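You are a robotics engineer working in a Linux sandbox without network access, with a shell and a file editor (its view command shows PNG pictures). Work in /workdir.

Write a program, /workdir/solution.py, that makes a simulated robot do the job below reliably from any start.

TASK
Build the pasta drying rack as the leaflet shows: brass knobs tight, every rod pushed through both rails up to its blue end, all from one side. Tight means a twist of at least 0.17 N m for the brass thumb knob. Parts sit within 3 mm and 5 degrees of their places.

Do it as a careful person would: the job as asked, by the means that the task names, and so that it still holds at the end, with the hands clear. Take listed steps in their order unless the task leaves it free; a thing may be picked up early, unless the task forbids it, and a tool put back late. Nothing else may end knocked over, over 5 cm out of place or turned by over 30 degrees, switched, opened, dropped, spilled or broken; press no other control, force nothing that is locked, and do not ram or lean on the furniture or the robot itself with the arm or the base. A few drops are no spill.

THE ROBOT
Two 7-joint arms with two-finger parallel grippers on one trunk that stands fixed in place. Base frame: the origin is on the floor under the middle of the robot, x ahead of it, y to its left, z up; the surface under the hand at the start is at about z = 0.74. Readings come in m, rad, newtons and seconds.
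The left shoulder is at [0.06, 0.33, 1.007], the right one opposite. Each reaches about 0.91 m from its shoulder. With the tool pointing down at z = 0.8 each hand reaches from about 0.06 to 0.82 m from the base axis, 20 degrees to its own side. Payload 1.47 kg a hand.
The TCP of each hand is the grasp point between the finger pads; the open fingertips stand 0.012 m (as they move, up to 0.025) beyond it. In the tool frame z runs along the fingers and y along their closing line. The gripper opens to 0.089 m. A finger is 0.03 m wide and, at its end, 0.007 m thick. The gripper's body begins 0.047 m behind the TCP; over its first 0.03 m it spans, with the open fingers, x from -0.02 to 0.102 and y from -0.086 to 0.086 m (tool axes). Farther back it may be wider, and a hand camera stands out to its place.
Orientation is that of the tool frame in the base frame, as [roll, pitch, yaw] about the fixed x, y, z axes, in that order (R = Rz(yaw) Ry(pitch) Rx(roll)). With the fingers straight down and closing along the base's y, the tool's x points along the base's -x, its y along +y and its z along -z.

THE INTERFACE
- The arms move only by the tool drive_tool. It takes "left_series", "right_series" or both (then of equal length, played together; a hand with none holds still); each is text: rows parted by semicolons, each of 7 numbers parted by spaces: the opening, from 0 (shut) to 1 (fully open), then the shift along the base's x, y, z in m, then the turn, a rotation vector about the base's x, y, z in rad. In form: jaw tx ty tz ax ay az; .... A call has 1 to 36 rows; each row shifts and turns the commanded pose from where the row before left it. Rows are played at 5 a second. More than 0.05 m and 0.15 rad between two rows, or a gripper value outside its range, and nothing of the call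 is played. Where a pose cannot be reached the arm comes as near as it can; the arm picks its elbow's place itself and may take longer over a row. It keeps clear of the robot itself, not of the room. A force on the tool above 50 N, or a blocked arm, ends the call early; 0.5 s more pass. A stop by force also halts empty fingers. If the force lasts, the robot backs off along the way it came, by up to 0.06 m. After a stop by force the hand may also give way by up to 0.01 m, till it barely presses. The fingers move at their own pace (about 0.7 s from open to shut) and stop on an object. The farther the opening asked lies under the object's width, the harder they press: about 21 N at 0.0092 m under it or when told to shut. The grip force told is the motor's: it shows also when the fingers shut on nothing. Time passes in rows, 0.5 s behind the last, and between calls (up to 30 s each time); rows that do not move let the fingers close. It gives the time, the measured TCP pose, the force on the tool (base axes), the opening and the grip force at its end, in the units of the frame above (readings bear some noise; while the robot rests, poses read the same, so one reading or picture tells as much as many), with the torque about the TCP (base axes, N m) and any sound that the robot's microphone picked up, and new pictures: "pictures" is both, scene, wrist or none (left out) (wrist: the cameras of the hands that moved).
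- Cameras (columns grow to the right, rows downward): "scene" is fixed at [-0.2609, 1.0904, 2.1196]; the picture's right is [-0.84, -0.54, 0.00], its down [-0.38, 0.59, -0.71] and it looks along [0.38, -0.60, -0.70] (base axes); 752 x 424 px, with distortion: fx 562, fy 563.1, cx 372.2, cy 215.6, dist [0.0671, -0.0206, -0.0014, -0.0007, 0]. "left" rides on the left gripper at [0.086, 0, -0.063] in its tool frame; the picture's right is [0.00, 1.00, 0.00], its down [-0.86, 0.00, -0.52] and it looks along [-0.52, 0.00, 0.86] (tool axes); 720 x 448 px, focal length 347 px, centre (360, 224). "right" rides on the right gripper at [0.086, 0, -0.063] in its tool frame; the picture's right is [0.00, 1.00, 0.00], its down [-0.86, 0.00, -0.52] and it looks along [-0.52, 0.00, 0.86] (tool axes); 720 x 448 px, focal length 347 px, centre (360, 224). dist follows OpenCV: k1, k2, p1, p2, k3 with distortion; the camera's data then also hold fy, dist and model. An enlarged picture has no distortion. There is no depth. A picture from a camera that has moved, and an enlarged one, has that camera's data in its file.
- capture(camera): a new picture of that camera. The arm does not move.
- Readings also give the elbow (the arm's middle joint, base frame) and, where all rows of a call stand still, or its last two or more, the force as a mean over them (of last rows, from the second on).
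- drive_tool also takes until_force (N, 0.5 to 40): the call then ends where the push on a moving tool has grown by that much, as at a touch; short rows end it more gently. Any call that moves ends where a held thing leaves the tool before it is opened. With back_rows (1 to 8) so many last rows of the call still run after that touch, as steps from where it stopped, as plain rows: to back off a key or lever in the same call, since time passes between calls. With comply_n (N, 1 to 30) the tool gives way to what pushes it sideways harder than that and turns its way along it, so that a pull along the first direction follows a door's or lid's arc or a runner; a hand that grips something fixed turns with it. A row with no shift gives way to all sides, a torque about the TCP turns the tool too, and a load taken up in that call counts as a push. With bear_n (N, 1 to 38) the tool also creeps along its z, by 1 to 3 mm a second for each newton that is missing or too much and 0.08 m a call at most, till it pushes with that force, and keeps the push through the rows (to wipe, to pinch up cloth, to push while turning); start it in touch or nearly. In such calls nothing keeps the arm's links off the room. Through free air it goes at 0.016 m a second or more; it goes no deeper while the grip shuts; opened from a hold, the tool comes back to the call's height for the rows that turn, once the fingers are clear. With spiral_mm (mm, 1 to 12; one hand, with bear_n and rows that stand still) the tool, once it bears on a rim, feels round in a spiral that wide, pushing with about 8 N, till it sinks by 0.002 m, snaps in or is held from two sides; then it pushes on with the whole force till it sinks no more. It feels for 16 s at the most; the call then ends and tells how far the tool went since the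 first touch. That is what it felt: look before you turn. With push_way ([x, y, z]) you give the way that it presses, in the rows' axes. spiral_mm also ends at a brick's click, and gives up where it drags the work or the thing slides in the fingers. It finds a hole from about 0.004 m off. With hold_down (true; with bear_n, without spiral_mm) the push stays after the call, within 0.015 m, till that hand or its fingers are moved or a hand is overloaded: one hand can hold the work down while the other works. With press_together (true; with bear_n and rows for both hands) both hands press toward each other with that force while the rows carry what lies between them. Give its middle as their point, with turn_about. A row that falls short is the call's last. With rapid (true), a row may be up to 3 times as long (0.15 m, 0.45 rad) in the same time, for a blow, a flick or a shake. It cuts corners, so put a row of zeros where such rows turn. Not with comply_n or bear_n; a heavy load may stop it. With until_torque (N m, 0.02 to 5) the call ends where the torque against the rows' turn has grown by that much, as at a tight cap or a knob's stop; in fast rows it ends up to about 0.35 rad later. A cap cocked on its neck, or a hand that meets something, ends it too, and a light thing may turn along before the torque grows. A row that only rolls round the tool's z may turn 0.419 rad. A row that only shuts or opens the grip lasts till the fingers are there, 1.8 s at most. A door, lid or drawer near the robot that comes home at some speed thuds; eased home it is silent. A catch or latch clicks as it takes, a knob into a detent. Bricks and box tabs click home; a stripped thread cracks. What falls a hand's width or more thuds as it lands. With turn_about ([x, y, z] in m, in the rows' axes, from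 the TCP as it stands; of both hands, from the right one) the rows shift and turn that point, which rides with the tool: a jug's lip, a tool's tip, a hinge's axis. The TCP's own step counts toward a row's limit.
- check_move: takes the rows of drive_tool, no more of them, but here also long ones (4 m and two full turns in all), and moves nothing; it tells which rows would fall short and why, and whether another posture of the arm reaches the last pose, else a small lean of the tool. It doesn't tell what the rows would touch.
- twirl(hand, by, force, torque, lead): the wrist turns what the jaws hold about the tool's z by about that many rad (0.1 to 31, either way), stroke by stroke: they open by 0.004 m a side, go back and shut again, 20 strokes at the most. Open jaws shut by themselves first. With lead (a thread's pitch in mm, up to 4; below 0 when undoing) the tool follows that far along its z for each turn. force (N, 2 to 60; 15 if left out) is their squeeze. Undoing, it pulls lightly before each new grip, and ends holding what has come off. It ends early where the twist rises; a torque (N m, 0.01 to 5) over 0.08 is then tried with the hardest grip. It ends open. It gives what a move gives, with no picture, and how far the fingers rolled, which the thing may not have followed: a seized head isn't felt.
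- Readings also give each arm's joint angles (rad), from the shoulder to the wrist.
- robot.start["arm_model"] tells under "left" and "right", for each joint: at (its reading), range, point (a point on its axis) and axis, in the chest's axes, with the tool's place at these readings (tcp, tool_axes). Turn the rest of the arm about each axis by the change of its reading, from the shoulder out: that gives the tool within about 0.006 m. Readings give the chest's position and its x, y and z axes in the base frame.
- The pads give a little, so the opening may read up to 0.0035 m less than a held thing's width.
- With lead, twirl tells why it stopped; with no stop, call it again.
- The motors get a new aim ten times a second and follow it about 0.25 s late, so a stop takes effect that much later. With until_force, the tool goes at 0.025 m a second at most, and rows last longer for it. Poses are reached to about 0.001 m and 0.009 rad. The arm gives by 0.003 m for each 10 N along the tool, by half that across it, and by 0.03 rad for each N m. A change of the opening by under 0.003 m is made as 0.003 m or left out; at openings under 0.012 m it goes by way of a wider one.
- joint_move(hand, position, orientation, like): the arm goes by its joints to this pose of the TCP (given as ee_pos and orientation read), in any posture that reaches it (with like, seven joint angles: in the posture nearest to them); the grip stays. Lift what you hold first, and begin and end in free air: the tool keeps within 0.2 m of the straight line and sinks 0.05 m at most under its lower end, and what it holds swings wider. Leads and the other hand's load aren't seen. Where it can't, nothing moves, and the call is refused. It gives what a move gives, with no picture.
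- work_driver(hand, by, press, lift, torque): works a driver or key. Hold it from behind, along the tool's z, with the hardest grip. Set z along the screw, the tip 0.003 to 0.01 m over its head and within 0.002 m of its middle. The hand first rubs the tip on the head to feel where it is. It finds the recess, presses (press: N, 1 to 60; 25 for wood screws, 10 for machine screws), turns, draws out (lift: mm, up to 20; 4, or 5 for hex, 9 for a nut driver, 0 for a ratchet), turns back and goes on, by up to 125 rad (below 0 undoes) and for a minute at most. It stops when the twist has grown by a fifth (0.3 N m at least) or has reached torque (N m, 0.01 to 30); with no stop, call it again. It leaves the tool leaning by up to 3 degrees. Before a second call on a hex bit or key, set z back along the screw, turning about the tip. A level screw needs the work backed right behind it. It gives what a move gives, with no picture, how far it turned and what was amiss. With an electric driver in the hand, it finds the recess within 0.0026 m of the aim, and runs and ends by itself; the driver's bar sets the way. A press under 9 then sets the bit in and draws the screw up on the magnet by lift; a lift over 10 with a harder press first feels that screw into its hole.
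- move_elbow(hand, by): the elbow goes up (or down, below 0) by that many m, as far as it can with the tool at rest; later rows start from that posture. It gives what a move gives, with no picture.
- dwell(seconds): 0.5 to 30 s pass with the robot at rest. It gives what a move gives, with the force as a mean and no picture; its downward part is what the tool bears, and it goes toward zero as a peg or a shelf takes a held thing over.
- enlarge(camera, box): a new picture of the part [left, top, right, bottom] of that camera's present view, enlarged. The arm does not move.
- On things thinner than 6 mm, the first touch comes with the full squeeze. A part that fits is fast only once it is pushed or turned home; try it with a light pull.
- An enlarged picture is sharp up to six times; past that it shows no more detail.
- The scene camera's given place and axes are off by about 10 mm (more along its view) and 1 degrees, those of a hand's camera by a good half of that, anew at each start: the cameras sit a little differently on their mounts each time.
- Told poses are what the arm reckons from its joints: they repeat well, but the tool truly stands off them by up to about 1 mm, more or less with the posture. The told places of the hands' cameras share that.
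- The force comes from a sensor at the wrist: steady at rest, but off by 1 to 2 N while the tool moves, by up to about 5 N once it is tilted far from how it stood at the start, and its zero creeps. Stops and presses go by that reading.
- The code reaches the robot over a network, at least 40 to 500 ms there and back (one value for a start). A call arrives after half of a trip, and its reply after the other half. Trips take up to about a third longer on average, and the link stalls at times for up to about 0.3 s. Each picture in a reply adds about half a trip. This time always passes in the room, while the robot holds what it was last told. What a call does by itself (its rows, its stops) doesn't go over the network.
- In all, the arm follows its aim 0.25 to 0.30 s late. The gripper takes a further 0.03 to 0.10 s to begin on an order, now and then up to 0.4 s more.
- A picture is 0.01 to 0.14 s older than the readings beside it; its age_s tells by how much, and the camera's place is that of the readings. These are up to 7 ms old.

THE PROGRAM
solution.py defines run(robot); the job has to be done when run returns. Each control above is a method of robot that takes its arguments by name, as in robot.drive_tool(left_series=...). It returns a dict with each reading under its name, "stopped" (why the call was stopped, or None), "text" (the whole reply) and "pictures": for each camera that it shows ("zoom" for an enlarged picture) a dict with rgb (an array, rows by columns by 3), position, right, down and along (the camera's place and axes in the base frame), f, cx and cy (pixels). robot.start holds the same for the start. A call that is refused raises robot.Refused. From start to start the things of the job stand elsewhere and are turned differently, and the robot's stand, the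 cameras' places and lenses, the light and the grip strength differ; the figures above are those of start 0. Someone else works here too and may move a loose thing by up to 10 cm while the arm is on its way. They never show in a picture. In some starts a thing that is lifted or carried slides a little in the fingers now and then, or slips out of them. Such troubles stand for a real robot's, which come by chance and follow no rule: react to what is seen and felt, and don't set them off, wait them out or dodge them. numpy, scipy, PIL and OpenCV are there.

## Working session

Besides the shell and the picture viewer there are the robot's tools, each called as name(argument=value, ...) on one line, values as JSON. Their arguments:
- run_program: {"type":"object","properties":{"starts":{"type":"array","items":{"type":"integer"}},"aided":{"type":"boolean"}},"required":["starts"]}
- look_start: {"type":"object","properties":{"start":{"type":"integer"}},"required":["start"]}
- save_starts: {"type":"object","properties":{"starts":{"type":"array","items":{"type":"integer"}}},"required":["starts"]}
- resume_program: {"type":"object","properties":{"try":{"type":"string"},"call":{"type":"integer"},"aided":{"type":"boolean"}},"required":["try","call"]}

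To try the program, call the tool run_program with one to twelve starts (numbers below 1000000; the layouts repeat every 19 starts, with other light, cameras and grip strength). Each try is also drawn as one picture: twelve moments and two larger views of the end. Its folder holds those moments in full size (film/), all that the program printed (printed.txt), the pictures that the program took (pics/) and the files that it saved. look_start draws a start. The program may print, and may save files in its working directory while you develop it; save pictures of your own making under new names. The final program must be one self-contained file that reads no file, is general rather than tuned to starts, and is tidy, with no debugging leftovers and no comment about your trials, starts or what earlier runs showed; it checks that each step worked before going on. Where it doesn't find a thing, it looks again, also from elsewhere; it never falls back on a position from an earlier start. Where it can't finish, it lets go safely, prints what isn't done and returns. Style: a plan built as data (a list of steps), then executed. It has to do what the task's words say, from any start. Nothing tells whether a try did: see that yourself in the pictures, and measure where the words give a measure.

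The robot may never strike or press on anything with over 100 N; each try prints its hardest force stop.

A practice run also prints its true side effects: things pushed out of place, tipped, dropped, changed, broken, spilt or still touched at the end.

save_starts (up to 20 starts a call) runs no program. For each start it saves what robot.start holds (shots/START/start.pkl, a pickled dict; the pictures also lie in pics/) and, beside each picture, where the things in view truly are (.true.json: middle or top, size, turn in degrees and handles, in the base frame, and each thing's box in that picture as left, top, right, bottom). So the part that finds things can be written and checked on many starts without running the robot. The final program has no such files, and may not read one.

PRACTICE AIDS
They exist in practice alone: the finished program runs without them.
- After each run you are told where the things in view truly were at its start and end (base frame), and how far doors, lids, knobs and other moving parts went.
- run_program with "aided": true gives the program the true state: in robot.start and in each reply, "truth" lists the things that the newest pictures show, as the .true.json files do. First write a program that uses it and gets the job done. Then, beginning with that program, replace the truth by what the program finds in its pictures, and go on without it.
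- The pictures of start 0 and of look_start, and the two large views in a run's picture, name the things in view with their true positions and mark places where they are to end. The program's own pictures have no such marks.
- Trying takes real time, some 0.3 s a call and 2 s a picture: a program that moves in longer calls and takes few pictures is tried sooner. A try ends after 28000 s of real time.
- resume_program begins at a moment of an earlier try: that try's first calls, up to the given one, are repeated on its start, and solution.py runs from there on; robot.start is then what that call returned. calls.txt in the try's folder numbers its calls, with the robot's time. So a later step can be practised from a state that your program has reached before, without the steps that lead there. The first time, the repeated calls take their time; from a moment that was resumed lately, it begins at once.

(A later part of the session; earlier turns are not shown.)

```bash
cd /workdir && cat src/b_shapes.py src/c_parts.py src/z_dev.py
```

```text
# ---------------------------------------------------------------- shapes

CUBE = np.array(list(product((-1, 1), repeat=3)))


class Solid:
    """A box or, with more sides, a cylinder about the given axis that fills that box."""

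    def __init__(self, middle, size, axis=2, sides=4):
        self.middle, self.half, self.sharp = np.array(middle, float), np.array(size) / 2, sides == 4
        self.along, first, second = np.roll(np.eye(3), -axis, axis=0)
        angles = np.arange(sides) * 2 * np.pi / sides
        self.normals = np.outer(np.cos(angles), first) + np.outer(np.sin(angles), second)
        self.slabs = np.vstack([self.along, self.normals[:sides // 2]])

    def edges(self):
        """Points along the edges: position, direction, the normals of the two faces, and whether the edge is sharp."""
        end, lines = self.along * self.half, []
        pairs = self.normals + np.roll(self.normals, 1, axis=0)
        corners = self.half * (pairs if self.sharp else unit(pairs))
        for i, normal in enumerate(self.normals):
            corner, following = corners[i], corners[(i + 1) % len(corners)]
            lines += [(corner - end, corner + end, self.normals[i - 1], normal)]
            lines += [(corner + s * end, following + s * end, s * self.along, normal) for s in (-1, 1)]
        rows = []
        for a, b, one, other in lines:
            count = 1 + int(min(np.linalg.norm(b - a) / 0.0035, 6 + np.linalg.norm(b - a) / 0.008))
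            rows += [(*self.middle + a + (b - a) * (i + 1) / (count + 1), *unit(b - a), *one, *other, self.sharp)
                     for i in range(count)]
        return np.array(rows)

    def blocks(self, eye, points, margin):
        """Which sight lines from the eye to the points pass through it, grown by the margin."""
        half = np.linalg.norm(self.slabs * self.half, axis=1) + margin
        start, way = self.slabs @ (eye - self.middle), (points - eye) @ self.slabs.T + 1e-9
        low, high = (-half - start) / way, (half - start) / way
        enters, leaves = np.minimum(low, high).max(axis=-1), np.maximum(low, high).min(axis=-1)
        return (enters < np.minimum(leaves, 1)) & (leaves > 0)

    def gap(self, points):
        return np.linalg.norm(np.maximum(np.abs(points - self.middle) - self.half, 0), axis=-1)


def cylinder(start, end, diameter, axis=2):
    along = np.eye(3)[axis]
    size = along * (end - start) + (1 - along) * diameter
    return Solid(along * (start + end) / 2, size, axis, sides=24 if diameter > 0.008 else 12)


def ring(middle, normal, diameter, count=10):
    """A circle on a face, in the form of Solid.edges."""
    angles = np.arange(count) * 2 * np.pi / count
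    outward = np.outer(np.cos(angles), np.roll(normal, 1)) + np.outer(np.sin(angles), np.roll(normal, 2))
    return np.array([(*middle + way * diameter / 2, *np.cross(normal, way), *normal, *normal, True) for way in outward])


def stripe(start, end, normal, count=4):
    """A straight edge on a face, in the form of Solid.edges."""
    points = np.linspace(start, end, count + 2)[1:-1]
    return np.array([(*point, *unit(np.subtract(end, start)), *normal, *normal, True) for point in points])


def square(middle, side):
    corners = middle + side / 2 * np.array([(1, 1, 0), (1, -1, 0), (-1, -1, 0), (-1, 1, 0)])
    return np.vstack([stripe(corners[i - 1], corners[i], (0, 0, 1)) for i in range(4)])

# ---------------------------------------------------------------- the parts

def pinch(x, z, tilt, yaw=0):
    """The pose of a tilted tool with the lowest corner of its nearly shut fingers at (x, 0, z)."""
    return tool_pose((x, 0, z), yaw, tilt) @ shift(x=np.copysign(0.015, tilt), z=-FINGERTIP)


def rim_pinch(z, tilt):
    """The more a hand leans, the nearer to the low corner of its fingertips it holds a knob."""
    return pinch(np.copysign(max(0.006, 0.015 - 0.0004 * abs(tilt)) - 0.004 * (abs(tilt) > 50), tilt), z, tilt)


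# Colours as lowest hue, highest hue, least saturation and deepest crease of shadow.
GREEN, BRASS, BLUE = (-170, -108, 0.1, 9), (-105, -68, 0.36, 9), (70, 170, 0.3, 9)
PALE_WOOD, LIT_WOOD, RED_WOOD = (-100, -46, 0.16, 9), (-100, -46, 0.16, 0.08), (-46, -5, 0.2, 9)


@dataclass(eq=False)
class Grasp:
    pose: np.ndarray            # of the tool, in the part's frame
    width: float
    cost: float
    mounts: bool = True         # or serves only to lay the part down another way


@dataclass(eq=False, repr=False)
class Part:
    name: str
    solids: list
    marks: list = ()
    count: int = 1
    rests: list = ()            # (patches seen from above: colour, height, x, length, width; poses that look so)
    grasps: list = ()
    turns: list = ()            # turns under which it looks the same
    standoff: float = 0.04      # from where the hand looks at it to where it grips
    slide: tuple = ()           # how it may shift in the fingers: level and down in mm, and its pitch
    tip: tuple = (0, 0, 0)      # the end that goes ahead
    tail: tuple = (0, 0, 0)     # where it is pressed home
    way: tuple = (0, 0, -1)     # in which it goes home
    hover: tuple = ()           # from its seat to where it is lined up
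    entry: float = 0.0          # from the first touch to its seat
    leave: float = 0.0          # how far before its seat the fingers leave it, to press on its tail
    search: list = ()           # how its aim is varied, try by try
    slack: float = 0.005        # how far short of its seat it may seem when it is home

    @cached_property
    def edges(self):
        return np.vstack([solid.edges() for solid in self.solids] + list(self.marks))


TABLE_TOP, BASE_TOP = 0.74, 0.768
SOCKET_X, SOCKET_Y, ROD_PITCH = 0.128, 0.085, 0.032
CORNERS = [(1, -1), (1, 1), (-1, -1), (-1, 1)]
THREAD_LENGTH, THREAD_PITCH = 0.0058, 0.001     # what is left to screw once a knob sits on its stud

BASE = Part("base", [Solid((0, 0, -0.014), (0.30, 0.22, 0.028))],
            marks=[square((x * SOCKET_X, y * SOCKET_Y, 0), 0.0145) for x, y in CORNERS],
            rests=[([(PALE_WOOD, 0.028, 0, 0.30, 0.22)], [shift(z=0.028)])])
STAND = Part("leg stand", [Solid((0, 0, 0.0125), (0.242, 0.032, 0.025))])
CRADLE = Part("rod cradle", [Solid((0, y, 0.0085), (0.28, 0.013, 0.017)) for y in (-0.068, 0.068)])


def around(step):
    return step * np.array([(0, 0), (0, 0), (0, 1), (0, -1), (1, 0), (-1, 0), (1, 1), (-1, -1)])


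LYING = shift(0.07, 0, 0.009) @ turn(y=90)
LEG = Part(
    "leg", [Solid((0, 0, -0.0625), (0.0177, 0.0177, 0.125)), Solid((0, 0, -0.134), (0.014, 0.014, 0.018)),
            cylinder(0, 0.036, 0.0058)], count=4, marks=[ring((0, 0, 0.037), (0, 0, 1), 0.0043)],
    rests=[([(PALE_WOOD, z, 0, 0.018, 0.018) for z in (0.05, 0.095, 0.14)], [shift(z=0.149)]),
           ([(LIT_WOOD, 0.016, 0, 0.14, 0.018)], [LYING, turn(z=180) @ LYING])],
    grasps=[Grasp(tool_pose((0, 0, -0.005), 0, tilt), 0.018, tilt / 15) for tilt in range(0, 50, 10)]
    + [Grasp(inverse(LYING) @ pinch(0.02, 0.002, tilt, yaw), 0.018, 20, mounts=tilt < 0 if yaw else tilt > 45)
       for yaw in (0, 180) for tilt in (-35, -25, 0, 30, 50, 60)],
    turns=[turn(z=a) for a in range(0, 360, 90)], standoff=0.075, slide=(1, 10, 2),
    tip=(0, 0, -0.135), tail=(0, 0, 0.037), hover=(0, 0, 0.058), entry=0.018,
    search=[shift(x, y) for x, y in around(0.002)])

RAIL = Part(
    "rail", [Solid((0, 0, 0), (0.286, 0.01785, 0.026))], count=2,
    marks=[ring((x, 0, s * 0.013), (0, 0, s), 0.0084) for x in (-0.128, 0.128) for s in (-1, 1)]
    + [ring((i * 0.032, s * 0.009, 0), (0, s, 0), 0.012) for i in range(-3, 4) for s in (-1, 1)],
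    rests=[([(RED_WOOD, 0.026, 0, 0.286, 0.018)], [shift(z=0.013)]),
           ([(RED_WOOD, 0.018, 0, 0.286, 0.026)], [shift(z=0.009) @ turn(x=90)])],
    grasps=[Grasp(pinch(x + 0.015 - 0.0004 * tilt, -0.009, tilt), 0.018, tilt / 15 + abs(x) / 0.02)
            for x in (0, -0.015, 0.015, -0.03, 0.03) for tilt in (0, 10, 20, 30)]
    + [Grasp(turn(x=side) @ pinch(0.015 - 0.0004 * tilt, -0.007, tilt), 0.026, 20 + tilt / 15)
       for side in (-90, 90) for tilt in (0, 25)],
    turns=[turn(z=a) for a in (0, 180)], standoff=0.05, slide=(0.1, 5, 3),
    tip=(-0.128, 0, 0), tail=(0, 0, 0.013), hover=(0, 0, 0.067), entry=0.037,
    search=[shift(x, y) for x, y in around(0.0023)])

ON_RIM, FLIPPED = shift(0.007, 0, 0.012) @ turn(y=90), turn(y=180)
KNOB = Part(
    "knob", [cylinder(-0.0098, -0.0008, 0.024), cylinder(-0.014, -0.0098, 0.012)], count=4,
    marks=[ring((0, 0, 0), (0, 0, 1), 0.0226, 24), ring((0, 0, 0), (0, 0, 1), 0.008),
           ring((0, 0, -0.014), (0, 0, -1), 0.008)],
    rests=[([(BRASS, 0.012, 0, 0.022, 0.022)], [shift(z=0.014), FLIPPED, ON_RIM])],
    grasps=[Grasp(rim_pinch(-0.011, tilt), 0.024, abs(tilt) / 10, mounts=tilt >= 0)
            for tilt in (-35, -20, 0, 10, 20, 30, 40, 55)]
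    + [Grasp(pinch(x, -0.011, 0), 0.024, 4) for x in (0.007, 0.023)]
    + [Grasp(FLIPPED @ rim_pinch(0.0015, tilt), 0.024, 20, mounts=False) for tilt in (-35, -20, 0, 30, 45)]
    + [Grasp(FLIPPED @ pinch(x, 0.0015, 0), 0.024, 24, mounts=False) for x in (0.007, 0.023)]
    + [Grasp(inverse(ON_RIM) @ pinch(0.017, 0.0015, -25, 180), 0.024, 20),
       Grasp(inverse(ON_RIM) @ turn(z=90) @ pinch(0.015, 0.003, 0), 0.014, 20, mounts=False),
       Grasp(FLIPPED @ pinch(-0.002, 0.0015, 65), 0.024, 20, mounts=False)],
    turns=[turn(z=a) for a in range(0, 360, 15)], slide=(0.7, 4, 4),
    tip=(0, 0, -0.01), hover=(0.016, 0, 0.028), entry=0.0055, slack=0.0026,
    search=[shift(x, y) for x, y in around(0.0013)])

ROD = Part(
    "rod", [cylinder(0, 0.206, 0.0102, axis=0), cylinder(-0.0127, 0, 0.0162, axis=0),
            cylinder(0.206, 0.212, 0.007, axis=0)], count=7, marks=[ring((-0.016, 0, 0), (-1, 0, 0), 0.0112, 16)],
    rests=[([(BLUE, z, -0.0085, 0.017, 0.016), (PALE_WOOD, z, 0.106, 0.212, 0.01)], [shift(z=z) @ turn(y=dip)])
           for z, dip in ((0.019, 0), (0.008, 0.8))],
    grasps=[Grasp(pinch(-0.0122, depth, -25), 0.016, cost) for depth, cost in ((-0.0086, 0), (-0.0063, 3))]
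    + [Grasp(pinch(0.095, -0.0048, tilt, yaw), 0.01, 20, mounts=False) for tilt in (0, 30) for yaw in (0, 180)],
    turns=[turn(x=a) for a in (-30, -15, 0, 15, 30)], standoff=0.05, slide=(1, 3, 3),
    tip=(0.2, 0, 0), tail=(-0.016, 0, 0), way=(1, 0, 0), hover=(-0.232, 0.016, 0.005), entry=0.212, leave=0.022,
    slack=0.008, search=[turn(y=y - 0.25, z=z) for y, z in around(0.9)])

LOOSE_PARTS = (ROD, LEG, RAIL, KNOB)


def seat(part, slot):
    """Where a part belongs, in the frame of the base's top."""
    if part is RAIL:
        return shift(0, slot * SOCKET_Y, 0.138)
    if part is ROD:
        return shift(slot * ROD_PITCH, -SOCKET_Y - 0.009, 0.138) @ turn(z=90)
    return shift(slot[0] * SOCKET_X, slot[1] * SOCKET_Y, 0.125 if part is LEG else 0.165)


@dataclass(eq=False)
class Thing:
    part: Part
    pose: np.ndarray
    stray: bool = False         # it may not rest as it was laid out

    def middle(self):
        return place(self.pose, self.part.solids[0].middle)


TABLE = Thing(Part("table", [Solid((0, 0, -0.05), (3, 3, 0.1))]), shift(z=TABLE_TOP))


def shortfall(thing, goal):
    """How far a thing still has to go along its way home."""
    return -place(inverse(goal), origin(thing.pose)) @ thing.part.way


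def holder(part, things):
    """The stand or the cradle, under the row of things that it holds."""
    row = np.array(sorted(tuple(thing.middle()) for thing in things))
    x, y, _ = row[-1] - row[0]
    return Thing(part, shift(*row.mean(axis=0)[:2], TABLE_TOP) @ turn(z=np.degrees(np.arctan2(y, x))))


@cache
def hand_spheres(opening):
    """The gripper and its camera as spheres (x, y, z, radius) in the tool frame."""
    spheres = [(0, 0, z, 0.048) for z in (-0.125, -0.17, -0.215, -0.26)]
    spheres += [(0.089, 0, -0.083, 0.021), (0.055, 0, -0.11, 0.018), (-0.04, 0, -0.1, 0.02)]
    for s in (-1, 1):
        finger = [(x, y, z, 0.0035) for x in (-0.012, -0.004, 0.004, 0.012) for y, z in ((0.0035, 0.02), (0.0095, 0.009))]
        finger += [(x, 0.0063, z, 0.0063) for x in (-0.009, 0, 0.009) for z in (0.006, -0.005, -0.016)]
        finger += [(0, 0.013, -0.031, 0.013), (0, 0.028, -0.044, 0.011), (0, 0.042, -0.053, 0.011)]
        spheres += [(x, s * (opening / 2 + y), z, radius) for x, y, z, radius in finger] + [(0, s * 0.025, -0.074, 0.027)]
    return np.array(spheres)


def part_spheres(thing):
    spheres = []
    for solid in thing.part.solids:
        half = solid.half
        line = np.outer(np.linspace(-1, 1, 2 + int(half.max() / 0.0075)), (half == half.max()) * (half - half.min()))
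        spheres += [(*point, half.min()) for point in place(thing.pose, solid.middle + line)]
    return np.array(spheres)


def clearance(points, radii, things):
    """The least distance of each set of spheres from these things."""
    least = np.full(points.shape[:-2], np.inf)
    for thing in things:
        local = place(inverse(thing.pose), points)
        for solid in thing.part.solids:
            least = np.minimum(least, (solid.gap(local) - radii).min(axis=-1))
    return least



# ================================================================ development logging
import pickle, sys as _sys, time as _time, traceback as _tb
np.set_printoptions(precision=4, suppress=True, linewidth=200)
TIME_LIMIT = 1600; MAX_TROUBLES = 8
class Dev:
    out = None; robot = None; builder = None; step = ''; fits = []; troubles = 0
def note(*a): Dev.out.write(' '.join(str(x) for x in a) + '\n')
def print(*a):
    note('PRINT', *a); Dev.troubles += 1
    if Dev.troubles > MAX_TROUBLES: raise SystemError('too many troubles')
def _six(P): return np.r_[origin(P) * 1000, np.degrees(rotation_vector(P))].round(1)
class Recorder:
    def __init__(s, robot):
        s.robot = robot; s.start = robot.start; s.Refused = robot.Refused; s.calls = 0; s.time = 0
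        s.log = [dict(name='start', reply=s.strip(robot.start))]; s.truth = robot.start.get('truth')
    def strip(s, r):
        r = dict(r); r['pictures'] = {k: {a: b for a, b in p.items() if a != 'rgb'} for k, p in (r.get('pictures') or {}).items()}; return r
    def __getattr__(s, name):
        def call(**kw):
            if s.time > TIME_LIMIT: raise SystemError('time limit')
            try: r = getattr(s.robot, name)(**kw)
            except s.Refused as e:
                s.log.append(dict(name=name, kw=kw, reply={}, refused=str(e))); raise
            s.calls += 1; s.time = r.get('time', s.time)
            s.log.append(dict(name=name, kw=kw, reply=s.strip(r), wall=_time.time(), tag=Dev.step))
            if r.get('pictures') and name != 'enlarge': s.truth = r.get('truth')
            extra = [l for l in r['text'].split('\n') if l and not l.startswith(('time', 'left_', 'right_', 'chest', 'fingers rolled', 'strokes', 'stops so far', 'hardest press')) and 'joints allow' not in l and 'force on the tool changed' not in l]
            if extra and name in ('drive_tool', 'joint_move', 'twirl'): note('     call', s.calls, 't', s.time, r.get('fingers rolled', ''), [e[:150] for e in extra])
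            return r
        return call
    def save(s): pickle.dump(s.log, open('log.pkl', 'wb')); pickle.dump(Dev.fits, open('fits.pkl', 'wb'))
def _true(thing):
    """truth minus belief, mm"""
    T = Dev.robot.truth or []
    c = place(thing.pose, {LEG: (0, 0, -.053), KNOB: (0, 0, -.007), ROD: (.0975, 0, 0), RAIL: (0, 0, 0), BASE: (0, 0, -.014)}[thing.part])
    t = min((t for t in T if thing.part.name in t['name']), key=lambda t: np.linalg.norm(t['centre'] - c), default=None)
    if t is None or np.linalg.norm(t['centre'] - c) > .15: return '-'
    return f"{((t['centre'] - c) * 1000).round(1)} tilt {t['tilt']:.0f}"
_vinit = View.__init__
def _view(self, picture, arm): _vinit(self, picture, arm); self.call = Dev.robot.calls; self.gap = float(arm.reading('finger_gap'))
View.__init__ = _view
_fit = fit
def fit(things, views, others, spread, pivot=None):
    motion, share = _fit(things, views, others, spread, pivot)
    f = _sys._getframe(1); who = f.f_back.f_code.co_name if f.f_code.co_name == 'locate' else f.f_code.co_name
    if who not in ('<genexpr>', '<listcomp>', 'find', 'rate'):
        Dev.fits.append(dict(who=who, step=Dev.step, things=[(t.part.name, t.pose) for t in things], others=[(t.part.name, t.pose) for t in others], views=[(v.call, v.arm.side, v.gap) for v in views], mount=views[0].arm.mount, correction=views[0].arm.correction, spread=np.array(spread), pivot=pivot, motion=motion, share=share, call=Dev.robot.calls))
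        P = shift(*origin(things[0].pose)) if pivot is None else pivot
        note(f'   c{Dev.robot.calls} {who} {things[0].part.name} {share:.2f}' + ' LOW' * int(share < FOUND + .1), _six(inverse(P) @ motion @ P), 'true', _true(Thing(things[0].part, motion @ things[0].pose)) if who != 'sight_seat' else '')
    return motion, share
_find = find
def find(part, views, others, count, *a):
    t = _time.process_time(); F = _find(part, views, others, count, *a)
    note('   find', part.name, len(F), 'of', count, f'{_time.process_time() - t:.0f}s', [f.middle().round(3).tolist() for f in F]); return F
_cal = calibrate
def calibrate(arm, base, views):
    r = _cal(arm, base, views); note('   cal', arm.side, round(r, 2), _six(arm.correction), _true(base), 'ahead', _six(inverse(CAMERA_MOUNT) @ arm.mount)[2]); return r
def _wrap(name, before=None, after=None):
    f = getattr(Builder, name)
    def g(self, *a):
        if before: before(self, *a)
        r = f(self, *a)
        if after: after(self, r, *a)
        return r
    setattr(Builder, name, g)
def _step(b, step, *d):
    Dev.builder = b; Dev.step = step.__name__ + ' ' + ' '.join(str(getattr(x, 'name', x)) for x in d); note('===', Dev.step, 't', Dev.robot.time, 'call', Dev.robot.calls)
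    if Dev.robot.calls: Dev.robot.save()
_wrap('attempt', _step)
def _hold(b, h, things, job):
    put = h.stopover @ h.grasp.pose if h.twist is None else b.seat(job) @ h.twist @ h.grasp.pose
    note('   hold', h.arm.side, h.thing.middle().round(3), 'grasp', job[0].grasps.index(h.grasp), 'lean', split_pose(h.tool())[1].round()[:2], split_pose(put)[1].round()[:2], 'roll', round(h.arm.roll(h.tool())), round(h.arm.roll(put)), 'stretch', round(h.arm.stretch(h.tool()), 2), round(h.arm.stretch(put), 2), *(['STOPOVER', _six(h.stopover)] if h.twist is None else []))
_wrap('plan_hold', after=_hold)
_wrap('push', after=lambda b, r, arm, job, goal: note('   push', job[0].name, 'home' if r else 'MISSED', _six(inverse(goal) @ arm.carried()[0].pose), 'touch' if arm.reply['stopped'] else 'free', arm.reading('contact_force').round(1)))
_wrap('press', lambda b, arm, job, goal: setattr(Dev, 'short', b.mounted[job]), lambda b, r, arm, job, goal: note('   press', job[0].name, round(Dev.short * 1000, 1), '->', round(r * 1000, 1)))
_wrap('draw_out', after=lambda b, r, *a: r or note('   STUCK'))
_wrap('put_down', after=lambda b, r, arm, pose: note('   put_down', _six(pose), 'c', Dev.robot.calls))
_ffh = Arm.feel_for_hole
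def _f(arm):
    p = arm.pose(); t = Dev.robot.time; _ffh(arm); note('   SPIRAL', ((origin(arm.pose()) - origin(p)) * 1000).round(1), round(Dev.robot.time - t, 1), 's stopped:', arm.reply['stopped'], arm.reading('contact_force'), [l for l in arm.reply['text'].split('\n') if not l.startswith(('left_', 'right_', 'chest', 'time'))])
Arm.feel_for_hole = _f
_wrap('examine', after=lambda b, r, things: note('   examine', things[0].part.name, len(things), things[0].middle().round(3), 'c', Dev.robot.calls, f'{r[0]:.2f}', r[1].middle().round(3), 'axes', r[1].pose[2, :3].round(2), 'true', _true(r[1])))
_wrap('survey', after=lambda b, r: note('   surveyed t', Dev.robot.time, 'missing', [b.missing(p) for p in LOOSE_PARTS], 'strays', [(t.part.name, t.middle().round(3)) for t in b.loose if t.stray]))
_wrap('measure', after=lambda b, r, job, view: note('   short', job[0].name, job[1], round(b.mounted[job] * 1000, 1)))
_wrap('pull_needed', after=lambda b, r: note('   pull', round(r, 3)))
_wrap('let_go', lambda b: note('   TRUTH', [(t['name'][-4:], t['centre'], t['yaw'], t['tilt']) for t in Dev.robot.truth or []]))
_run = run
def run(robot):
    Dev.out = open('out.txt', 'w', buffering=1); Dev.robot = Recorder(robot)
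    try: _run(Dev.robot)
    except Exception: note(_tb.format_exc())
    note('END t', Dev.robot.time, 'calls', Dev.robot.calls); Dev.robot.save()
```

```bash
cd /workdir && cat src/d_eyes.py
```

```text
# ---------------------------------------------------------------- seeing

def fingers(opening):
    """The two fingers at that opening, in the tool frame."""
    tip = np.interp(opening, (0.03, 0.06, 0.089), (FINGERTIP, 0.0205, 0.012))
    return Part("fingers", [Solid((0, s * (opening + thick) / 2, tip - start - 0.04), (0.03, thick, 0.08))
                            for s in (-1, 1) for start, thick in ((0, 0.007), (0.0115, 0.0125), (0.045, 0.03))])


# The outline of the wide open fingers, as a hand's camera sees it.
PADS = Part("pads", [], marks=[
    stripe(np.multiply(start, (1, side, 1)), np.multiply(end, (1, side, 1)), (0.6, 0, -0.8), 6)
    for side in (-1, 1) for start, end in [((-0.012, 0.0445, 0.0106), (0.012, 0.0445, 0.0106)),
                                           ((-0.0146, 0.0445, -0.016), (-0.0146, 0.0445, 0.008)),
                                           ((0.015, 0.0465, 0.0104), (0.015, 0.0525, 0.0104)),
                                           ((0.015, 0.0519, -0.003), (0.015, 0.0519, 0.011))]])


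class View:
    """A picture of a hand's camera, with the tool pose at which it was taken."""

    def __init__(self, picture, arm):
        self.arm, self.focus = arm, picture["f"]
        self.image = cv2.GaussianBlur(picture["rgb"].astype(np.float32), (0, 0), 0.7)
        self.size = np.array(self.image.shape[1::-1])
        self.centre = np.array([picture["cx"], picture["cy"]]) - 0.5
        axes = Rotation.from_matrix(np.array([picture[k] for k in ("right", "down", "along")]).T).as_matrix()
        self.told = frame(axes, picture["position"])
        self.tool = self.told @ inverse(arm.mount)
        self.fingers = Thing(fingers(arm.reading("finger_gap")), self.tool)

    @property
    def camera(self):
        return self.told @ self.arm.correction

    @cached_property
    def tint(self):
        """Hue and saturation of each pixel, balanced by the table's green."""
        red, green, blue = np.log(self.image + 6).transpose(2, 0, 1)
        chroma = np.dstack([red - green, blue - green])
        if self.arm.table_chroma is None:
            self.arm.table_chroma = np.median(chroma[(chroma < (-0.06, -0.04)).all(axis=-1) & (green > 4)], axis=0)
        x, y = (chroma - self.arm.table_chroma - 0.17).transpose(2, 0, 1)
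        return np.degrees(np.arctan2(y, x)), np.hypot(x, y) * (red + blue > 6)

    def mask(self, colour):
        (hue, saturation), (lowest, highest, palest, deepest) = self.tint, colour
        crease = cv2.morphologyEx(np.log(self.image[..., 1] + 6), cv2.MORPH_BLACKHAT, np.ones((11, 11)))
        return np.float32((hue > lowest) & (hue < highest) & (saturation > palest) & (crease < deepest))

    def beside(self, things):
        """A mask of the pixels that show neither the fingers nor these things."""
        mask = np.pad(np.ones(self.size[::-1] - 6, np.float32), 3)
        for thing in (self.fingers, *things):
            for solid in thing.part.solids:
                corners = self.project(place(thing.pose, solid.middle + CUBE * (solid.half + 0.0015)))
                cv2.fillConvexPoly(mask, cv2.convexHull(np.int32(corners.round())), 0)
        return mask

    def project(self, points):
        local = place(inverse(self.camera), points)
        return local[..., :2] / np.maximum(local[..., 2:], 1e-3) * self.focus + self.centre

    def rays(self, pixels):
        """The sight lines through these pixels, in the camera's frame."""
        return np.concatenate([(pixels - self.centre) / self.focus, np.ones_like(pixels[..., :1])], axis=-1)

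    def hides(self, thing, points, margin):
        local = inverse(thing.pose)
        eye, points = place(local, origin(self.camera)), place(local, points)
        return np.any([solid.blocks(eye, points, margin) for solid in thing.part.solids], axis=0)

    def shows(self, points, others):
        pixels = self.project(points)
        shown = ((pixels > 3) & (pixels < self.size - 4)).all(axis=-1)
        for thing in others:
            shown[shown] = ~self.hides(thing, points[shown], 0.0015)
        return shown

    def edges_of(self, thing, others):
        """Points and directions of those edges of the thing that should stand out in this picture."""
        edges = thing.part.edges
        sight = unit(place(inverse(thing.pose), origin(self.camera)) - edges[:, :3])
        facing = np.sort([(sight * edges[:, i:i + 3]).sum(axis=1) for i in (6, 9)], axis=0)
        edges = edges[(facing[1] > 0) & (facing[0] <= 0) | (facing[0] > 0.2) & (edges[:, 12] > 0)]
        points = place(thing.pose, edges[:, :3])
        shown = self.shows(points, others + [self.fingers] * (thing.part is not PADS))
        shown &= ~self.hides(thing, points, -0.0003) & (points[:, 2] > TABLE_TOP + 0.004)
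        return np.hstack([points, edges[:, 3:6] @ thing.pose[:3, :3].T])[shown]


def sample(image, pixels):
    return cv2.remap(image, pixels.astype(np.float32), None, cv2.INTER_LINEAR, borderMode=cv2.BORDER_REPLICATE)


class Outline:
    """The edges that some things should show in a view."""

    def __init__(self, view, things, others):
        edges = np.vstack([view.edges_of(thing, [t for t in (*things, *others) if t is not thing]) for thing in things])
        self.view, self.points, self.pixels = view, edges[:, :3], view.project(edges[:, :3])
        self.along = unit(view.project(self.points + 1e-4 * edges[:, 3:]) - self.pixels)
        self.across = self.along[:, ::-1] * (1, -1)
        self.scale = view.focus / np.linalg.norm(self.points - origin(view.camera), axis=1)

    def contrast(self, pixels, width):
        """The change of colour across the edges, were they at these pixels (one row of pixels for each case)."""
        apart = np.maximum(width * self.scale, 1)[:, None]
        change = sum(s * sample(self.view.image, pixels + apart * (s * self.across + t * self.along))
                     for s, t in product((-1, 1), (-0.6, 0.6)))
        return np.linalg.norm(change, axis=-1) / 2

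    def merits(self, motions, width):
        """How well the edges would lie after each of these motions."""
        points = self.points @ motions[:, :3, :3].transpose(0, 2, 1) + motions[:, None, :3, 3]
        return np.tanh(self.contrast(self.view.project(points), width) / 15).sum(axis=1)

    def seek(self, reach):
        """Finds each edge within reach: the plane through the camera in which it is seen, and how clear it is."""
        span, steps = np.maximum(reach * self.scale, 2), np.linspace(-1, 1, 25)
        contrast = self.contrast(self.pixels + np.outer(steps, span)[..., None] * self.across, reach / 12)
        peaks = (contrast[1:-1] >= contrast[:-2]) & (contrast[1:-1] > contrast[2:])
        best = np.argmax(peaks * np.sqrt(contrast[1:-1]) * np.exp(-0.7 * steps[1:-1, None] ** 2), axis=0)
        before, top, after = np.take_along_axis(contrast, best + np.arange(3)[:, None], axis=0)
        offset = steps[best + 1] + np.clip((after - before) / (2 * top - before - after + 1e-6), -1, 1) / 24
        found = self.pixels + (span * offset)[:, None] * self.across
        planes = unit(np.cross(self.view.rays(found), self.view.rays(found + self.along)))
        return planes, np.tanh(np.maximum(top - 3, 0) / 12) * peaks.any(axis=0)


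def outlines(views, things, others):
    return [outline for outline in (Outline(view, things, others) for view in views) if len(outline.points)]


def refine(sights, others, guess, spread, reaches):
    """Improves the guess until the edges of moved things lie on those seen; gives the share that were found.

    Each sight is a view, some things in it, and their motion as a function of the guess.
    """
    def misses(guess):
        return np.concatenate([(place(to_camera @ motion(guess), points) * plane).sum(axis=1)
                               for motion, to_camera, points, plane in seen])

    for reach in reaches:
        seen, clearness = [], []
        for view, things, motion in sights:
            now = motion(guess)
            for line in outlines([view], [Thing(thing.part, now @ thing.pose) for thing in things], others):
                planes, clear = line.seek(reach)
                seen.append((motion, inverse(view.camera), place(inverse(now), line.points), planes))
                clearness = np.r_[clearness, clear]
        if len(clearness) < 12:
            return 0.0, guess
        for _ in range(4):
            miss = misses(guess)
            slopes = np.array([misses(guess + 0.01 * step) - miss for step in np.eye(len(guess))]).T / 0.01
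            weights = clearness / (1 + (miss / (0.2 * reach)) ** 2) / (0.25 * reach) ** 2
            guess = guess - np.linalg.solve(slopes.T @ (slopes * weights[:, None]) + np.diag(np.power(spread, -2.0)),
                                            slopes.T @ (miss * weights) + guess / np.square(spread))
    return np.mean(clearness * np.exp(-(misses(guess) / 0.0008) ** 2)), guess


SCATTER = np.random.default_rng(0).normal(size=(3000, 6)) * np.linspace(0, 1.6, 3000)[:, None]


def fit(things, views, others, spread, pivot=None):
    """The motion that lays the things' edges best on those in the views, and the share of the edges found.

    It is sought among nudges of the given spread in the pivot's frame, by a scatter that narrows round by round.
    """
    pivot = shift(*origin(things[0].pose)) if pivot is None else pivot
    lines, guesses = outlines(views, things, others), np.zeros(6)
    for size, width in ((1, 0.001), (0.3, 0.0007), (0.1, 0.0004)):
        width = max(width, size * np.median(spread[:3]) / 5000)
        guesses = np.resize(guesses, SCATTER.shape) + SCATTER * spread * size
        nudges = np.tile(np.eye(4), (len(guesses), 1, 1))
        nudges[:, :3, :3] = Rotation.from_rotvec(guesses[:, 3:], degrees=True).as_matrix()
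        nudges[:, :3, 3] = guesses[:, :3] / 1000
        merits = sum(line.merits(pivot @ nudges @ inverse(pivot), width) for line in lines)
        guesses = guesses[np.argsort(0.3 * ((guesses / spread) ** 2).sum(axis=1) - merits)[:60]]
    sights = [(view, things, lambda six: pivot @ nudge(six) @ inverse(pivot)) for view in views]
    results = [refine(sights, others, guess, spread, (0.002, 0.0014, 0.001)) for guess in (np.zeros(6), guesses[0])]
    share, guess = max(results, key=lambda result: result[0])
    return pivot @ nudge(guess) @ inverse(pivot), share


TOOL_ERROR = (0.5, 0.5, 0.5, 0.07, 0.07, 0.07)      # of a told pose, in mm and degrees
FOUND = 0.55        # the share of its edges by which a thing counts as seen


def locate(things, views, others, spread, pivot=None):
    """Moves the things, as one, to where the views show them; tells whether they do show them."""
    motion, share = fit(things, views, others, spread, pivot)
    for thing in things if share > FOUND else ():
        thing.pose = motion @ thing.pose
    return share > FOUND


def calibrate(arm, base, views):
    """Corrects the mount of the arm's camera, and the base's pose, by the base and the open fingers in these views.

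    The guess holds a nudge of the mount, one of the base, and one for the error of each view's tool pose.
    """
    def remounted(view, guess):
        return view.camera @ inverse(view.told @ nudge(guess))

    def moved(view, index, guess):
        misplaced = view.tool @ nudge(guess[12 + 6 * index:]) @ inverse(view.tool)
        return remounted(view, guess) @ misplaced @ base.pose @ nudge(guess[6:]) @ inverse(base.pose)

    spread = np.r_[10, 10, 10, 1, 1, 1, 20, 20, 0.5, 0.1, 0.1, 20, np.tile(TOOL_ERROR, len(views))]
    sights = [(view, [base], partial(moved, view, index)) for index, view in enumerate(views)]
    pads = [(view, [Thing(PADS, view.tool)], partial(remounted, view)) for view in views]
    guess = np.zeros(len(spread))
    for more, reaches in (([], (0.04, 0.03, 0.02, 0.014, 0.008, 0.004, 0.002)), (pads, (0.003, 0.002, 0.0015, 0.001))):
        share, guess = refine(sights + more, [], guess, spread, reaches)
        arm.correction = nudge(guess)
    base.pose = base.pose @ nudge(guess[6:])
    return share


CELL = 0.003
GRID = np.stack(np.meshgrid(np.arange(0.2, 1.0, CELL), np.arange(-0.7, 0.8, CELL), 0.0), axis=-1)[:, :, 0]
RESTING = (4, 4, 0.1, 0.3, 0.3, 2)      # how far a thing on a surface may be from where it was taken to be
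FALLEN = (6, 5, 6, 4, 6, 4)


def overhead(views, colour, level, others):
    """A map of a level plane: the share of the views that show the colour there, leaving out known things."""
    coloured, seen = 0, 0.2
    for view in views:
        pixels, shown = view.project(GRID + (0, 0, level)), view.beside(others)
        coloured, seen = coloured + sample(shown * view.mask(colour), pixels), seen + sample(shown, pixels)
    return coloured / seen


def bare_table(views, others):
    """A map of how far around each cell the table is bare."""
    return cv2.distanceTransform(np.uint8(overhead(views, GREEN, TABLE_TOP, others) > 0.5), cv2.DIST_L2, 5) * CELL


def stands_out(image, yaw, x, length, width):
    """How far a turned rectangle, x ahead of each cell of a map, exceeds its surroundings."""
    radius = int((abs(x) + np.hypot(length, width) / 2 + 0.012) / CELL)
    steps = np.arange(-radius, radius + 1) * CELL
    beyond = np.abs(np.dstack(np.meshgrid(steps, steps)) @ turn(z=yaw)[:2, :2] - (x, 0)) - (length / 2, width / 2)
    inside, wider = (np.clip((more - beyond) / CELL + 0.5, 0, 1).prod(axis=-1) for more in (0, 0.008))
    kernel = inside / inside.sum() - 0.7 * (wider - inside) / (wider - inside).sum()
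    return cv2.filter2D(image, -1, np.float32(kernel), borderType=cv2.BORDER_CONSTANT)


def spots(patches, views, others, level, count):
    """The places on a surface where these coloured patches stand out best, with their scores."""
    maps = [overhead(views, colour, level + height, others) for colour, height, *_ in patches]
    oblong = any(length > width for *_, length, width in patches)
    best, best_yaw = np.zeros((2, *GRID.shape[:2]))
    for yaw in np.arange(-90, 270 if len(patches) > 1 else 90, 2.5) if oblong else [0]:
        score = np.min([stands_out(image, yaw, *patch[2:]) for image, patch in zip(maps, patches)], axis=0)
        best_yaw[score > best], best = yaw, np.maximum(best, score)
    peaks = np.argwhere((best > 0.25) & (best == cv2.dilate(best, np.ones((9, 9)))))
    peaks = sorted(map(tuple, peaks), key=lambda cell: -best[cell])[:count]
    return [(best[cell], shift(*GRID[cell][:2], level) @ turn(z=best_yaw[cell])) for cell in peaks]


def overlaps(thing, others):
    spheres = part_spheres(thing)
    spheres = spheres[spheres[:, 3] == thing.part.solids[0].half.min()]
    return clearance(spheres[:, :3], spheres[:, 3], others) < -0.004


def find(part, views, others, count):
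    """Up to count things of that kind that rest as they were laid out: spotted by colour, confirmed by their edges."""
    (patches, poses), rated, found = part.rests[0], [], []
    for score, spot in spots(patches, views, others, TABLE_TOP, count + 3) if count else ():
        thing = Thing(part, spot @ poses[0])
        fits = [fit([thing], [view], others, RESTING) for view in best_views(thing, views, others, 2)]
        if fits and not overlaps(thing, others):
            motions, shares = zip(*fits)
            rated.append((score + np.mean(shares), Thing(part, motions[np.argmax(shares)] @ thing.pose)))
    for rating, thing in sorted(rated, key=lambda pair: -pair[0]):
        if rating > 0.85 and not overlaps(thing, found):
            found.append(thing)
    return found[:count]


def best_views(thing, views, others, count):
    return [line.view for line in sorted(outlines(views, [thing], others), key=lambda line: -line.scale.sum())[:count]]


def level_pivot(thing):
    """An upright frame in the thing's middle, its x along the thing."""
    x, y, _ = thing.pose[:3, 0 if abs(thing.pose[2, 0]) < 0.5 else 2]
    return shift(*thing.middle()) @ turn(z=np.degrees(np.arctan2(y, x)))


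def rate(things, views, others, spread):
    """Fits each thing on its own; gives the shares of their edges that are seen and the moved things, best first."""
    rated = []
    for thing in things:
        motion, share = fit([thing], views, others, spread, level_pivot(thing))
        share += 0.1 * (thing.part is KNOB and thing.pose[2, 2] < -0.9)     # its underside has all edges of its top
        rated.append((share, Thing(thing.part, motion @ thing.pose, stray=True)))
    return sorted(rated, key=lambda pair: -pair[0])


def lying_ways(part, spot, poses):
    """The things that may rest so at that spot; a knob on its rim may face anywhere."""
    return [Thing(part, spot @ turn(z=yaw) @ pose)
            for pose in poses for yaw in range(0, 360 if pose is ON_RIM else 1, 15)]


def suspects(part, views, base, others):
    """How a fallen part might lie, on the table or on the base; the likeliest places first."""
    rated = []
    for (patches, poses), level in product(part.rests, (TABLE_TOP, BASE_TOP)):
        for score, spot in spots(patches, views, others + [base] * (level == TABLE_TOP), level, 3):
            things = lying_ways(part, spot, poses)
            nearest = best_views(things[0], views, [base, *others], 3)
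            if nearest and not overlaps(things[0], [base]):
                rated.append((score + rate(things[:2], nearest, [base, *others], FALLEN)[0][0], things))
    return [thing for _, things in sorted(rated, key=lambda pair: -pair[0]) for thing in things]


def identify(things, views, others):
    """The one of these things that the close views show best, flat on its surface or else askew, with its share."""
    flat = rate(things, views, others, RESTING)[:6]
    askew = rate([thing for _, thing in flat], views, others, FALLEN)[:2]
    askew = rate([thing for _, thing in askew], views, others, FALLEN)
    return askew[0] if askew[0][0] > flat[0][0] + 0.06 else flat[0]
```

```bash
cd /workdir && grep -n -A200 '=== check_rods' runs/020_start80/out.txt | cut -c1-200 | head -130; cat dev/t43.py
```

```text
281:=== check_rods  t 1258.0 call 470
282-   c472 track_rack base 0.96 [-0.1 -1.   0.3  0.  -0.  -0. ] true [-1.3 -0.9 -0.3] tilt 0
283-   c472 sight_seat rail 0.78 [-0.3 -0.2  1.7  0.  -0.1  0.2] true 
284-   c472 measure rod 0.83 [-2.1  1.8 -0.8  0.  -0.5 -0. ] true [-0.1  0.7 -2.9] tilt 90
285-   short rod 3 2.1
286-   c472 track_rack base 0.96 [ 0.   0.   0.2  0.  -0.   0. ] true [-1.3 -0.9 -0.2] tilt 0
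287-   c472 sight_seat rail 0.76 [-0.4 -0.3  1.7  0.  -0.1  0.2] true 
288-   c472 measure rod 0.79 [-2.2  1.6 -0.6 -0.   0.  -0.2] true [ 0.2  0.6 -2.2] tilt 90
289-   short rod 2 2.2
290-   c472 track_rack base 0.96 [ 0.   0.   0.2  0.  -0.  -0. ] true [-1.3 -0.9 -0.2] tilt 0
291-   c472 sight_seat rail 0.74 [-0.5 -0.3  2.2  0.  -0.1  0.2] true 
292-   c472 measure rod 0.77 [-2.   1.6 -0.5  0.   0.1 -0.1] true [ 0.1  1.3 -2.7] tilt 90
293-   short rod 1 2.0
294-   c472 track_rack base 0.96 [ 0.  -0.   0.2  0.  -0.   0. ] true [-1.3 -0.9 -0.2] tilt 0
295-   c472 sight_seat rail 0.86 [-0.7 -0.   2.6 -0.  -0.1 -0. ] true 
296-   c472 measure rod 0.71 [-1.7  1.  -0.2 -0.   0.   0.3] true [ 0.1  0.9 -3.6] tilt 90
297-   short rod 0 1.7
298-   c472 track_rack base 0.96 [ 0.  -0.   0.3  0.  -0.  -0. ] true [-1.3 -0.9 -0.3] tilt 0
299-   c472 sight_seat rail 0.79 [-0.5  0.3  1.7 -0.  -0.1 -0.2] true 
300-   c472 measure rod 0.77 [-2.   0.6 -0.  -0.  -0.1  0.2] true [-0.5  0.8 -3. ] tilt 90
301-   short rod -1 2.0
302-   c472 track_rack base 0.96 [ 0.   0.   0.2  0.  -0.   0. ] true [-1.3 -0.9 -0.2] tilt 0
303-   c472 sight_seat rail 0.78 [-0.4  0.3  1.3 -0.  -0.1 -0.3] true 
304-   c472 measure rod 0.76 [-2.3  0.6 -0.1 -0.   0.   0.3] true [-0.5  1.8 -2.4] tilt 90
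305-   short rod -2 2.3
306-   c472 track_rack base 0.97 [ 0.   0.   0.2  0.  -0.  -0. ] true [-1.3 -0.9 -0.2] tilt 0
307-   c472 sight_seat rail 0.80 [-0.4  0.2  1.1 -0.  -0.1 -0.3] true 
308-   c472 measure rod 0.83 [-2.1  0.7  0.  -0.   0.   0.3] true [-0.6  1.3 -2.2] tilt 90
309-   short rod -3 2.1
310-   hold right [0.493 0.013 0.906] grasp 0 lean [25. -2.] [25. -2.] roll -123 -125 stretch 0.38 0.39
311-   c474 track_rack base 0.97 [ 0.3  0.   0.9  0.3 -0.1 -0. ] true [-1.6 -1.  -0.9] tilt 0
312-   c474 sight_seat rail 0.87 [ 0.   0.9  0.3 -0.  -0.1  0.1] true 
313-   c474 measure rod 0.91 [ 0.6 -0.1 -0.2  0.  -0.3 -0.2] true [-1.1  0.7 -1.7] tilt 90
314-   short rod -2 1.7
315-   press rod 1.7 -> -3.6
316-   c482 track_rack base 0.97 [ 0.   0.1  0.5  0.  -0.   0.1] true [-1.6 -1.  -0.5] tilt 0
317-   c482 sight_seat rail 0.76 [-0.3 -0.2  1.1  0.  -0.1  0.3] true 
318-   c482 measure rod 0.85 [-0.2  1.6 -0.7  0.  -0.4 -0.1] true [-0.7  0.8 -2.3] tilt 90
319-   short rod 3 2.3
320-   c482 track_rack base 0.97 [-0.  -0.   0.5  0.  -0.  -0. ] true [-1.6 -1.  -0.5] tilt 0
321-   c482 sight_seat rail 0.71 [-0.4 -0.3  1.2  0.  -0.1  0.3] true 
322-   c482 measure rod 0.79 [ 0.   1.5 -0.6 -0.  -0.1 -0.2] true [-0.1  0.4 -1.9] tilt 90
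323-   short rod 2 2.1
324-   c482 track_rack base 0.97 [-0.   0.   0.5  0.  -0.   0. ] true [-1.6 -1.  -0.5] tilt 0
325-   c482 sight_seat rail 0.63 LOW [-0.3 -0.3  0.9  0.  -0.1  0.3] true 
326-   c482 measure rod 0.81 [-0.1  1.6 -0.4  0.  -0.1 -0.3] true [-0.2  1.2 -1.8] tilt 90
327-   short rod 1 2.1
328-   c482 track_rack base 0.97 [-0.  -0.   0.5  0.  -0.   0. ] true [-1.6 -1.  -0.5] tilt 0
329-   c482 sight_seat rail 0.84 [-0.7 -0.1  1.7  0.  -0.2  0. ] true 
330-   c482 measure rod 0.76 [-0.   1.2 -0.1 -0.  -0.   0.2] true [-0.2  0.9 -2.9] tilt 90
331-   short rod 0 1.7
332-   c482 track_rack base 0.97 [-0.   0.   0.5  0.  -0.  -0. ] true [-1.6 -1.  -0.5] tilt 0
333-   c482 sight_seat rail 0.69 [-0.5  0.3  1.3 -0.  -0.1 -0.3] true 
334-   c482 measure rod 0.70 [ 0.   0.6  0.1  0.  -0.1  0.4] true [-0.5  0.6 -2.8] tilt 90
335-   short rod -1 2.0
336-   c482 track_rack base 0.97 [-0.  -0.   0.5  0.  -0.   0. ] true [-1.6 -1.  -0.5] tilt 0
337-   c482 sight_seat rail 0.72 [-0.4  0.3  1.  -0.  -0.1 -0.3] true 
338-   c482 measure rod 0.79 [-2.1  1.   0.1 -0.  -0.1  0.2] true [-0.5  1.5 -2.4] tilt 90
339-   short rod -2 2.1
340-   c482 track_rack base 0.97 [-0.  -0.   0.5  0.  -0.  -0. ] true [-1.6 -1.  -0.5] tilt 0
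341-   c482 sight_seat rail 0.76 [-0.3  0.2  0.9 -0.  -0.1 -0.3] true 
342-   c482 measure rod 0.82 [ 0.2  0.9  0.1 -0.   0.   0.2] true [-0.8  1.  -2.2] tilt 90
343-   short rod -3 1.9
344-   hold right [0.652 0.002 0.906] grasp 0 lean [26. 12.] [26. 12.] roll -118 -120 stretch 0.59 0.6
345-   c484 track_rack base 0.97 [-0.6 -0.2  0.3  0.1 -0.  -0. ] true [-1.  -0.8 -0.3] tilt 0
346-   c484 sight_seat rail 0.87 [ 0.   0.9  0.4 -0.1 -0.   0.1] true 
347-   c484 measure rod 0.93 [ 0.3  0.  -0.2  0.  -0.2 -0.1] true [-1.   0.4 -1.5] tilt 90
348-   short rod 3 2.0
349-   press rod 2.0 -> -4.0
350-   c490 track_rack base 0.97 [0.  0.6 0.8 0.  0.  0. ] true [-1.  -1.4 -0.8] tilt 0
351-   c490 sight_seat rail 0.71 [-0.3 -0.2  1.1  0.  -0.1  0.3] true 
352-   c490 measure rod 0.79 [-1.8  1.2 -0.4  0.  -0.6 -0.1] true [ 0.5 -0.1 -2.9] tilt 90
353-   short rod 3 1.8
354-   c490 track_rack base 0.97 [ 0.  -0.   0.7  0.   0.  -0. ] true [-1.  -1.4 -0.7] tilt 0
355-   c490 sight_seat rail 0.65 [-0.3 -0.3  1.1  0.  -0.1  0.3] true 
356-   c490 measure rod 0.81 [ 0.3  1.2 -0.3  0.  -0.1 -0.3] true [-0.  -0.2 -2.2] tilt 90
357-   short rod 2 1.9
358-   c490 track_rack base 0.97 [ 0.   0.   0.8  0.   0.  -0. ] true [-1.  -1.4 -0.8] tilt 0
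359-   c490 sight_seat rail 0.56 LOW [-0.3 -0.3  1.   0.  -0.1  0.4] true 
360-   c490 measure rod 0.76 [-0.1  1.1 -0.3  0.  -0.  -0.3] true [-0.1  0.8 -1.9] tilt 90
361-   short rod 1 2.2
362-   c490 track_rack base 0.97 [ 0.  -0.   0.7  0.   0.  -0. ] true [-1.  -1.4 -0.7] tilt 0
363-   c490 sight_seat rail 0.77 [-0.7 -0.   1.8  0.  -0.2 -0. ] true 
364-   c490 measure rod 0.77 [-0.1  0.9 -0.1 -0.  -0.1  0.2] true [-0.   0.6 -3.1] tilt 90
365-   short rod 0 1.8
366-   c490 track_rack base 0.97 [0.  0.  0.8 0.  0.  0. ] true [-1.  -1.4 -0.8] tilt 0
367-   c490 sight_seat rail 0.60 LOW [-0.4  0.3  1.2 -0.  -0.1 -0.3] true 
368-   c490 measure rod 0.74 [-0.2  0.5  0.  -0.  -0.2  0.2] true [-0.5  0.4 -2.6] tilt 90
369-   short rod -1 2.2
370-   c490 track_rack base 0.97 [ 0.  -0.   0.8  0.  -0.   0. ] true [-1.  -1.4 -0.8] tilt 0
371-   c490 sight_seat rail 0.69 [-0.4  0.3  1.1 -0.  -0.1 -0.3] true 
372-   c490 measure rod 0.79 [-0.   0.6  0.  -0.  -0.1  0.3] true [-0.4  1.1 -2.5] tilt 90
373-   short rod -2 2.1
374-   c490 track_rack base 0.97 [ 0.  -0.   0.8  0.   0.  -0. ] true [-1.  -1.4 -0.8] tilt 0
375-   c490 sight_seat rail 0.74 [-0.3  0.2  1.  -0.  -0.1 -0.3] true 
376-   c490 measure rod 0.91 [-0.2  0.7  0.  -0.  -0.   0.2] true [-0.6  0.8 -2.2] tilt 90
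377-   short rod -3 2.1
378-   hold right [0.588 0.007 0.906] grasp 0 lean [25. -2.] [25. -2.] roll -117 -119 stretch 0.47 0.48
379-   c492 track_rack base 0.96 [ 0.9 -0.6  0.8  0.2 -0.1 -0. ] true [-1.9 -0.8 -0.8] tilt 0
380-   c492 sight_seat rail 0.86 [-0.1  0.3  0.6 -0.  -0.1  0.3] true 
381-   c492 measure rod 0.91 [ 0.4  0.6 -0.2 -0.  -0.  -0.3] true [-1.1  0.9 -1.6] tilt 90
382-   short rod 1 1.8
383-   press rod 1.8 -> -4.3
384-   c498 track_rack base 0.96 [0.  0.5 0.8 0.1 0.1 0. ] true [-1.9 -1.2 -0.8] tilt 0
385-   c498 sight_seat rail 0.74 [-0.3 -0.3  1.1  0.  -0.1  0.3] true 
386-   c498 measure rod 0.85 [-0.2  1.8 -0.6  0.  -0.7  0.1] true [ 0.4  0.3 -2.8] tilt 90
387-   short rod 3 2.0
388-   c498 track_rack base 0.97 [0.  0.  0.8 0.1 0.1 0. ] true [-1.9 -1.2 -0.8] tilt 0
389-   c498 sight_seat rail 0.65 [-0.3 -0.3  0.9  0.  -0.1  0.3] true 
390-   c498 measure rod 0.80 [-0.4  1.8 -0.6  0.  -0.2 -0.2] true [-0.2  0.3 -1.7] tilt 90
391-   short rod 2 2.3
392-   c498 track_rack base 0.96 [0.  0.  0.8 0.1 0.1 0. ] true [-2.  -1.2 -0.8] tilt 0
393-   c498 sight_seat rail 0.54 LOW [-0.3 -0.3  0.7  0.  -0.1  0.4] true 
394-   c498 measure rod 0.70 [-5.3  1.8 -0.3  0.   0.  -0. ] true [-1.   3.7 -0.7] tilt 90
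395-   short rod 1 5.3
396-   c498 track_rack base 0.96 [ 0.  -0.   0.7  0.   0.   0. ] true [-2.  -1.2 -0.7] tilt 0
397-   c498 sight_seat rail 0.72 [-0.7 -0.1  1.  -0.  -0.1  0.1] true 
398-   c498 measure rod 0.80 [-0.1  1.8 -0.1 -0.  -0.1  0.2] true [ 0.   0.7 -2.3] tilt 90
399-   short rod 0 1.8
400-   c498 track_rack base 0.97 [ 0.   0.   0.8  0.   0.1 -0. ] true [-2.  -1.2 -0.8] tilt 0
401-   c498 sight_seat rail 0.55 LOW [-0.3  0.2  1.1 -0.  -0.1 -0.4] true 
402-   c498 measure rod 0.72 [-0.1  1.2  0.1  0.  -0.2  0.5] true [-0.4  0.5 -2.6] tilt 90
403-   short rod -1 2.3
404-   c498 track_rack base 0.96 [ 0.  -0.   0.7  0.   0.   0. ] true [-2.  -1.2 -0.7] tilt 0
405-   c498 sight_seat rail 0.67 [-0.4  0.3  0.9 -0.  -0.1 -0.3] true 
406-   c498 measure rod 0.75 [-0.1  1.5  0.2 -0.  -0.1  0.4] true [-0.3  1.2 -2.4] tilt 90
407-   short rod -2 2.2
408-   c498 track_rack base 0.96 [ 0.  -0.   0.8  0.   0.  -0. ] true [-2.  -1.2 -0.8] tilt 0
409-   c498 sight_seat rail 0.73 [-0.3  0.3  0.7 -0.  -0.1 -0.3] true 
410-   c498 measure rod 0.82 [-0.   1.5  0.4 -0.  -0.1  0.2] true [-0.7  0.9 -2.4] tilt 90
import pickle,glob,numpy as np,sys
np.set_printoptions(precision=1,suppress=True,linewidth=200)
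from scipy.spatial.transform import Rotation as Rot
for d in sys.argv[1:]:
    L=pickle.load(open(d+'/log.pkl','rb'));print(d);last={}
    for i,l in enumerate(L[1:],1):
        r=l['reply'];T=r.get('truth') or []
        if 'rod' not in str(l.get('tag')): continue
        if 'until_force' in l.get('kw',{}): print('   feel',i,r['right_contact_force'],r['stopped'] and 'STOP')
        if not r.get('pictures') or l['name']=='enlarge': continue
        b=[t for t in T if 'base' in t['name']]
        if not b: continue
        b=b[0];R=Rot.from_euler('z',(b['yaw']+180)%180-90,degrees=True).as_matrix()
        loc=lambda t:(np.array(t['centre'])-b['centre'])@R*1000
        rods=sorted(tuple(loc(t).round(1)) for t in T if 'rod' in t['name'].split() and t['centre'][2]>.88 and abs(loc(t)[1])<15)
        rails=sorted(loc(t)[1].round(1) for t in T if 'rail' in t['name'].split() and t['centre'][2]>.88)
        print(i,l['tag'],'base',np.array(b['centre'][:2])*1000,b['yaw'],'rails',np.array(rails),'rods',np.array([r[1] for r in rods]))
```

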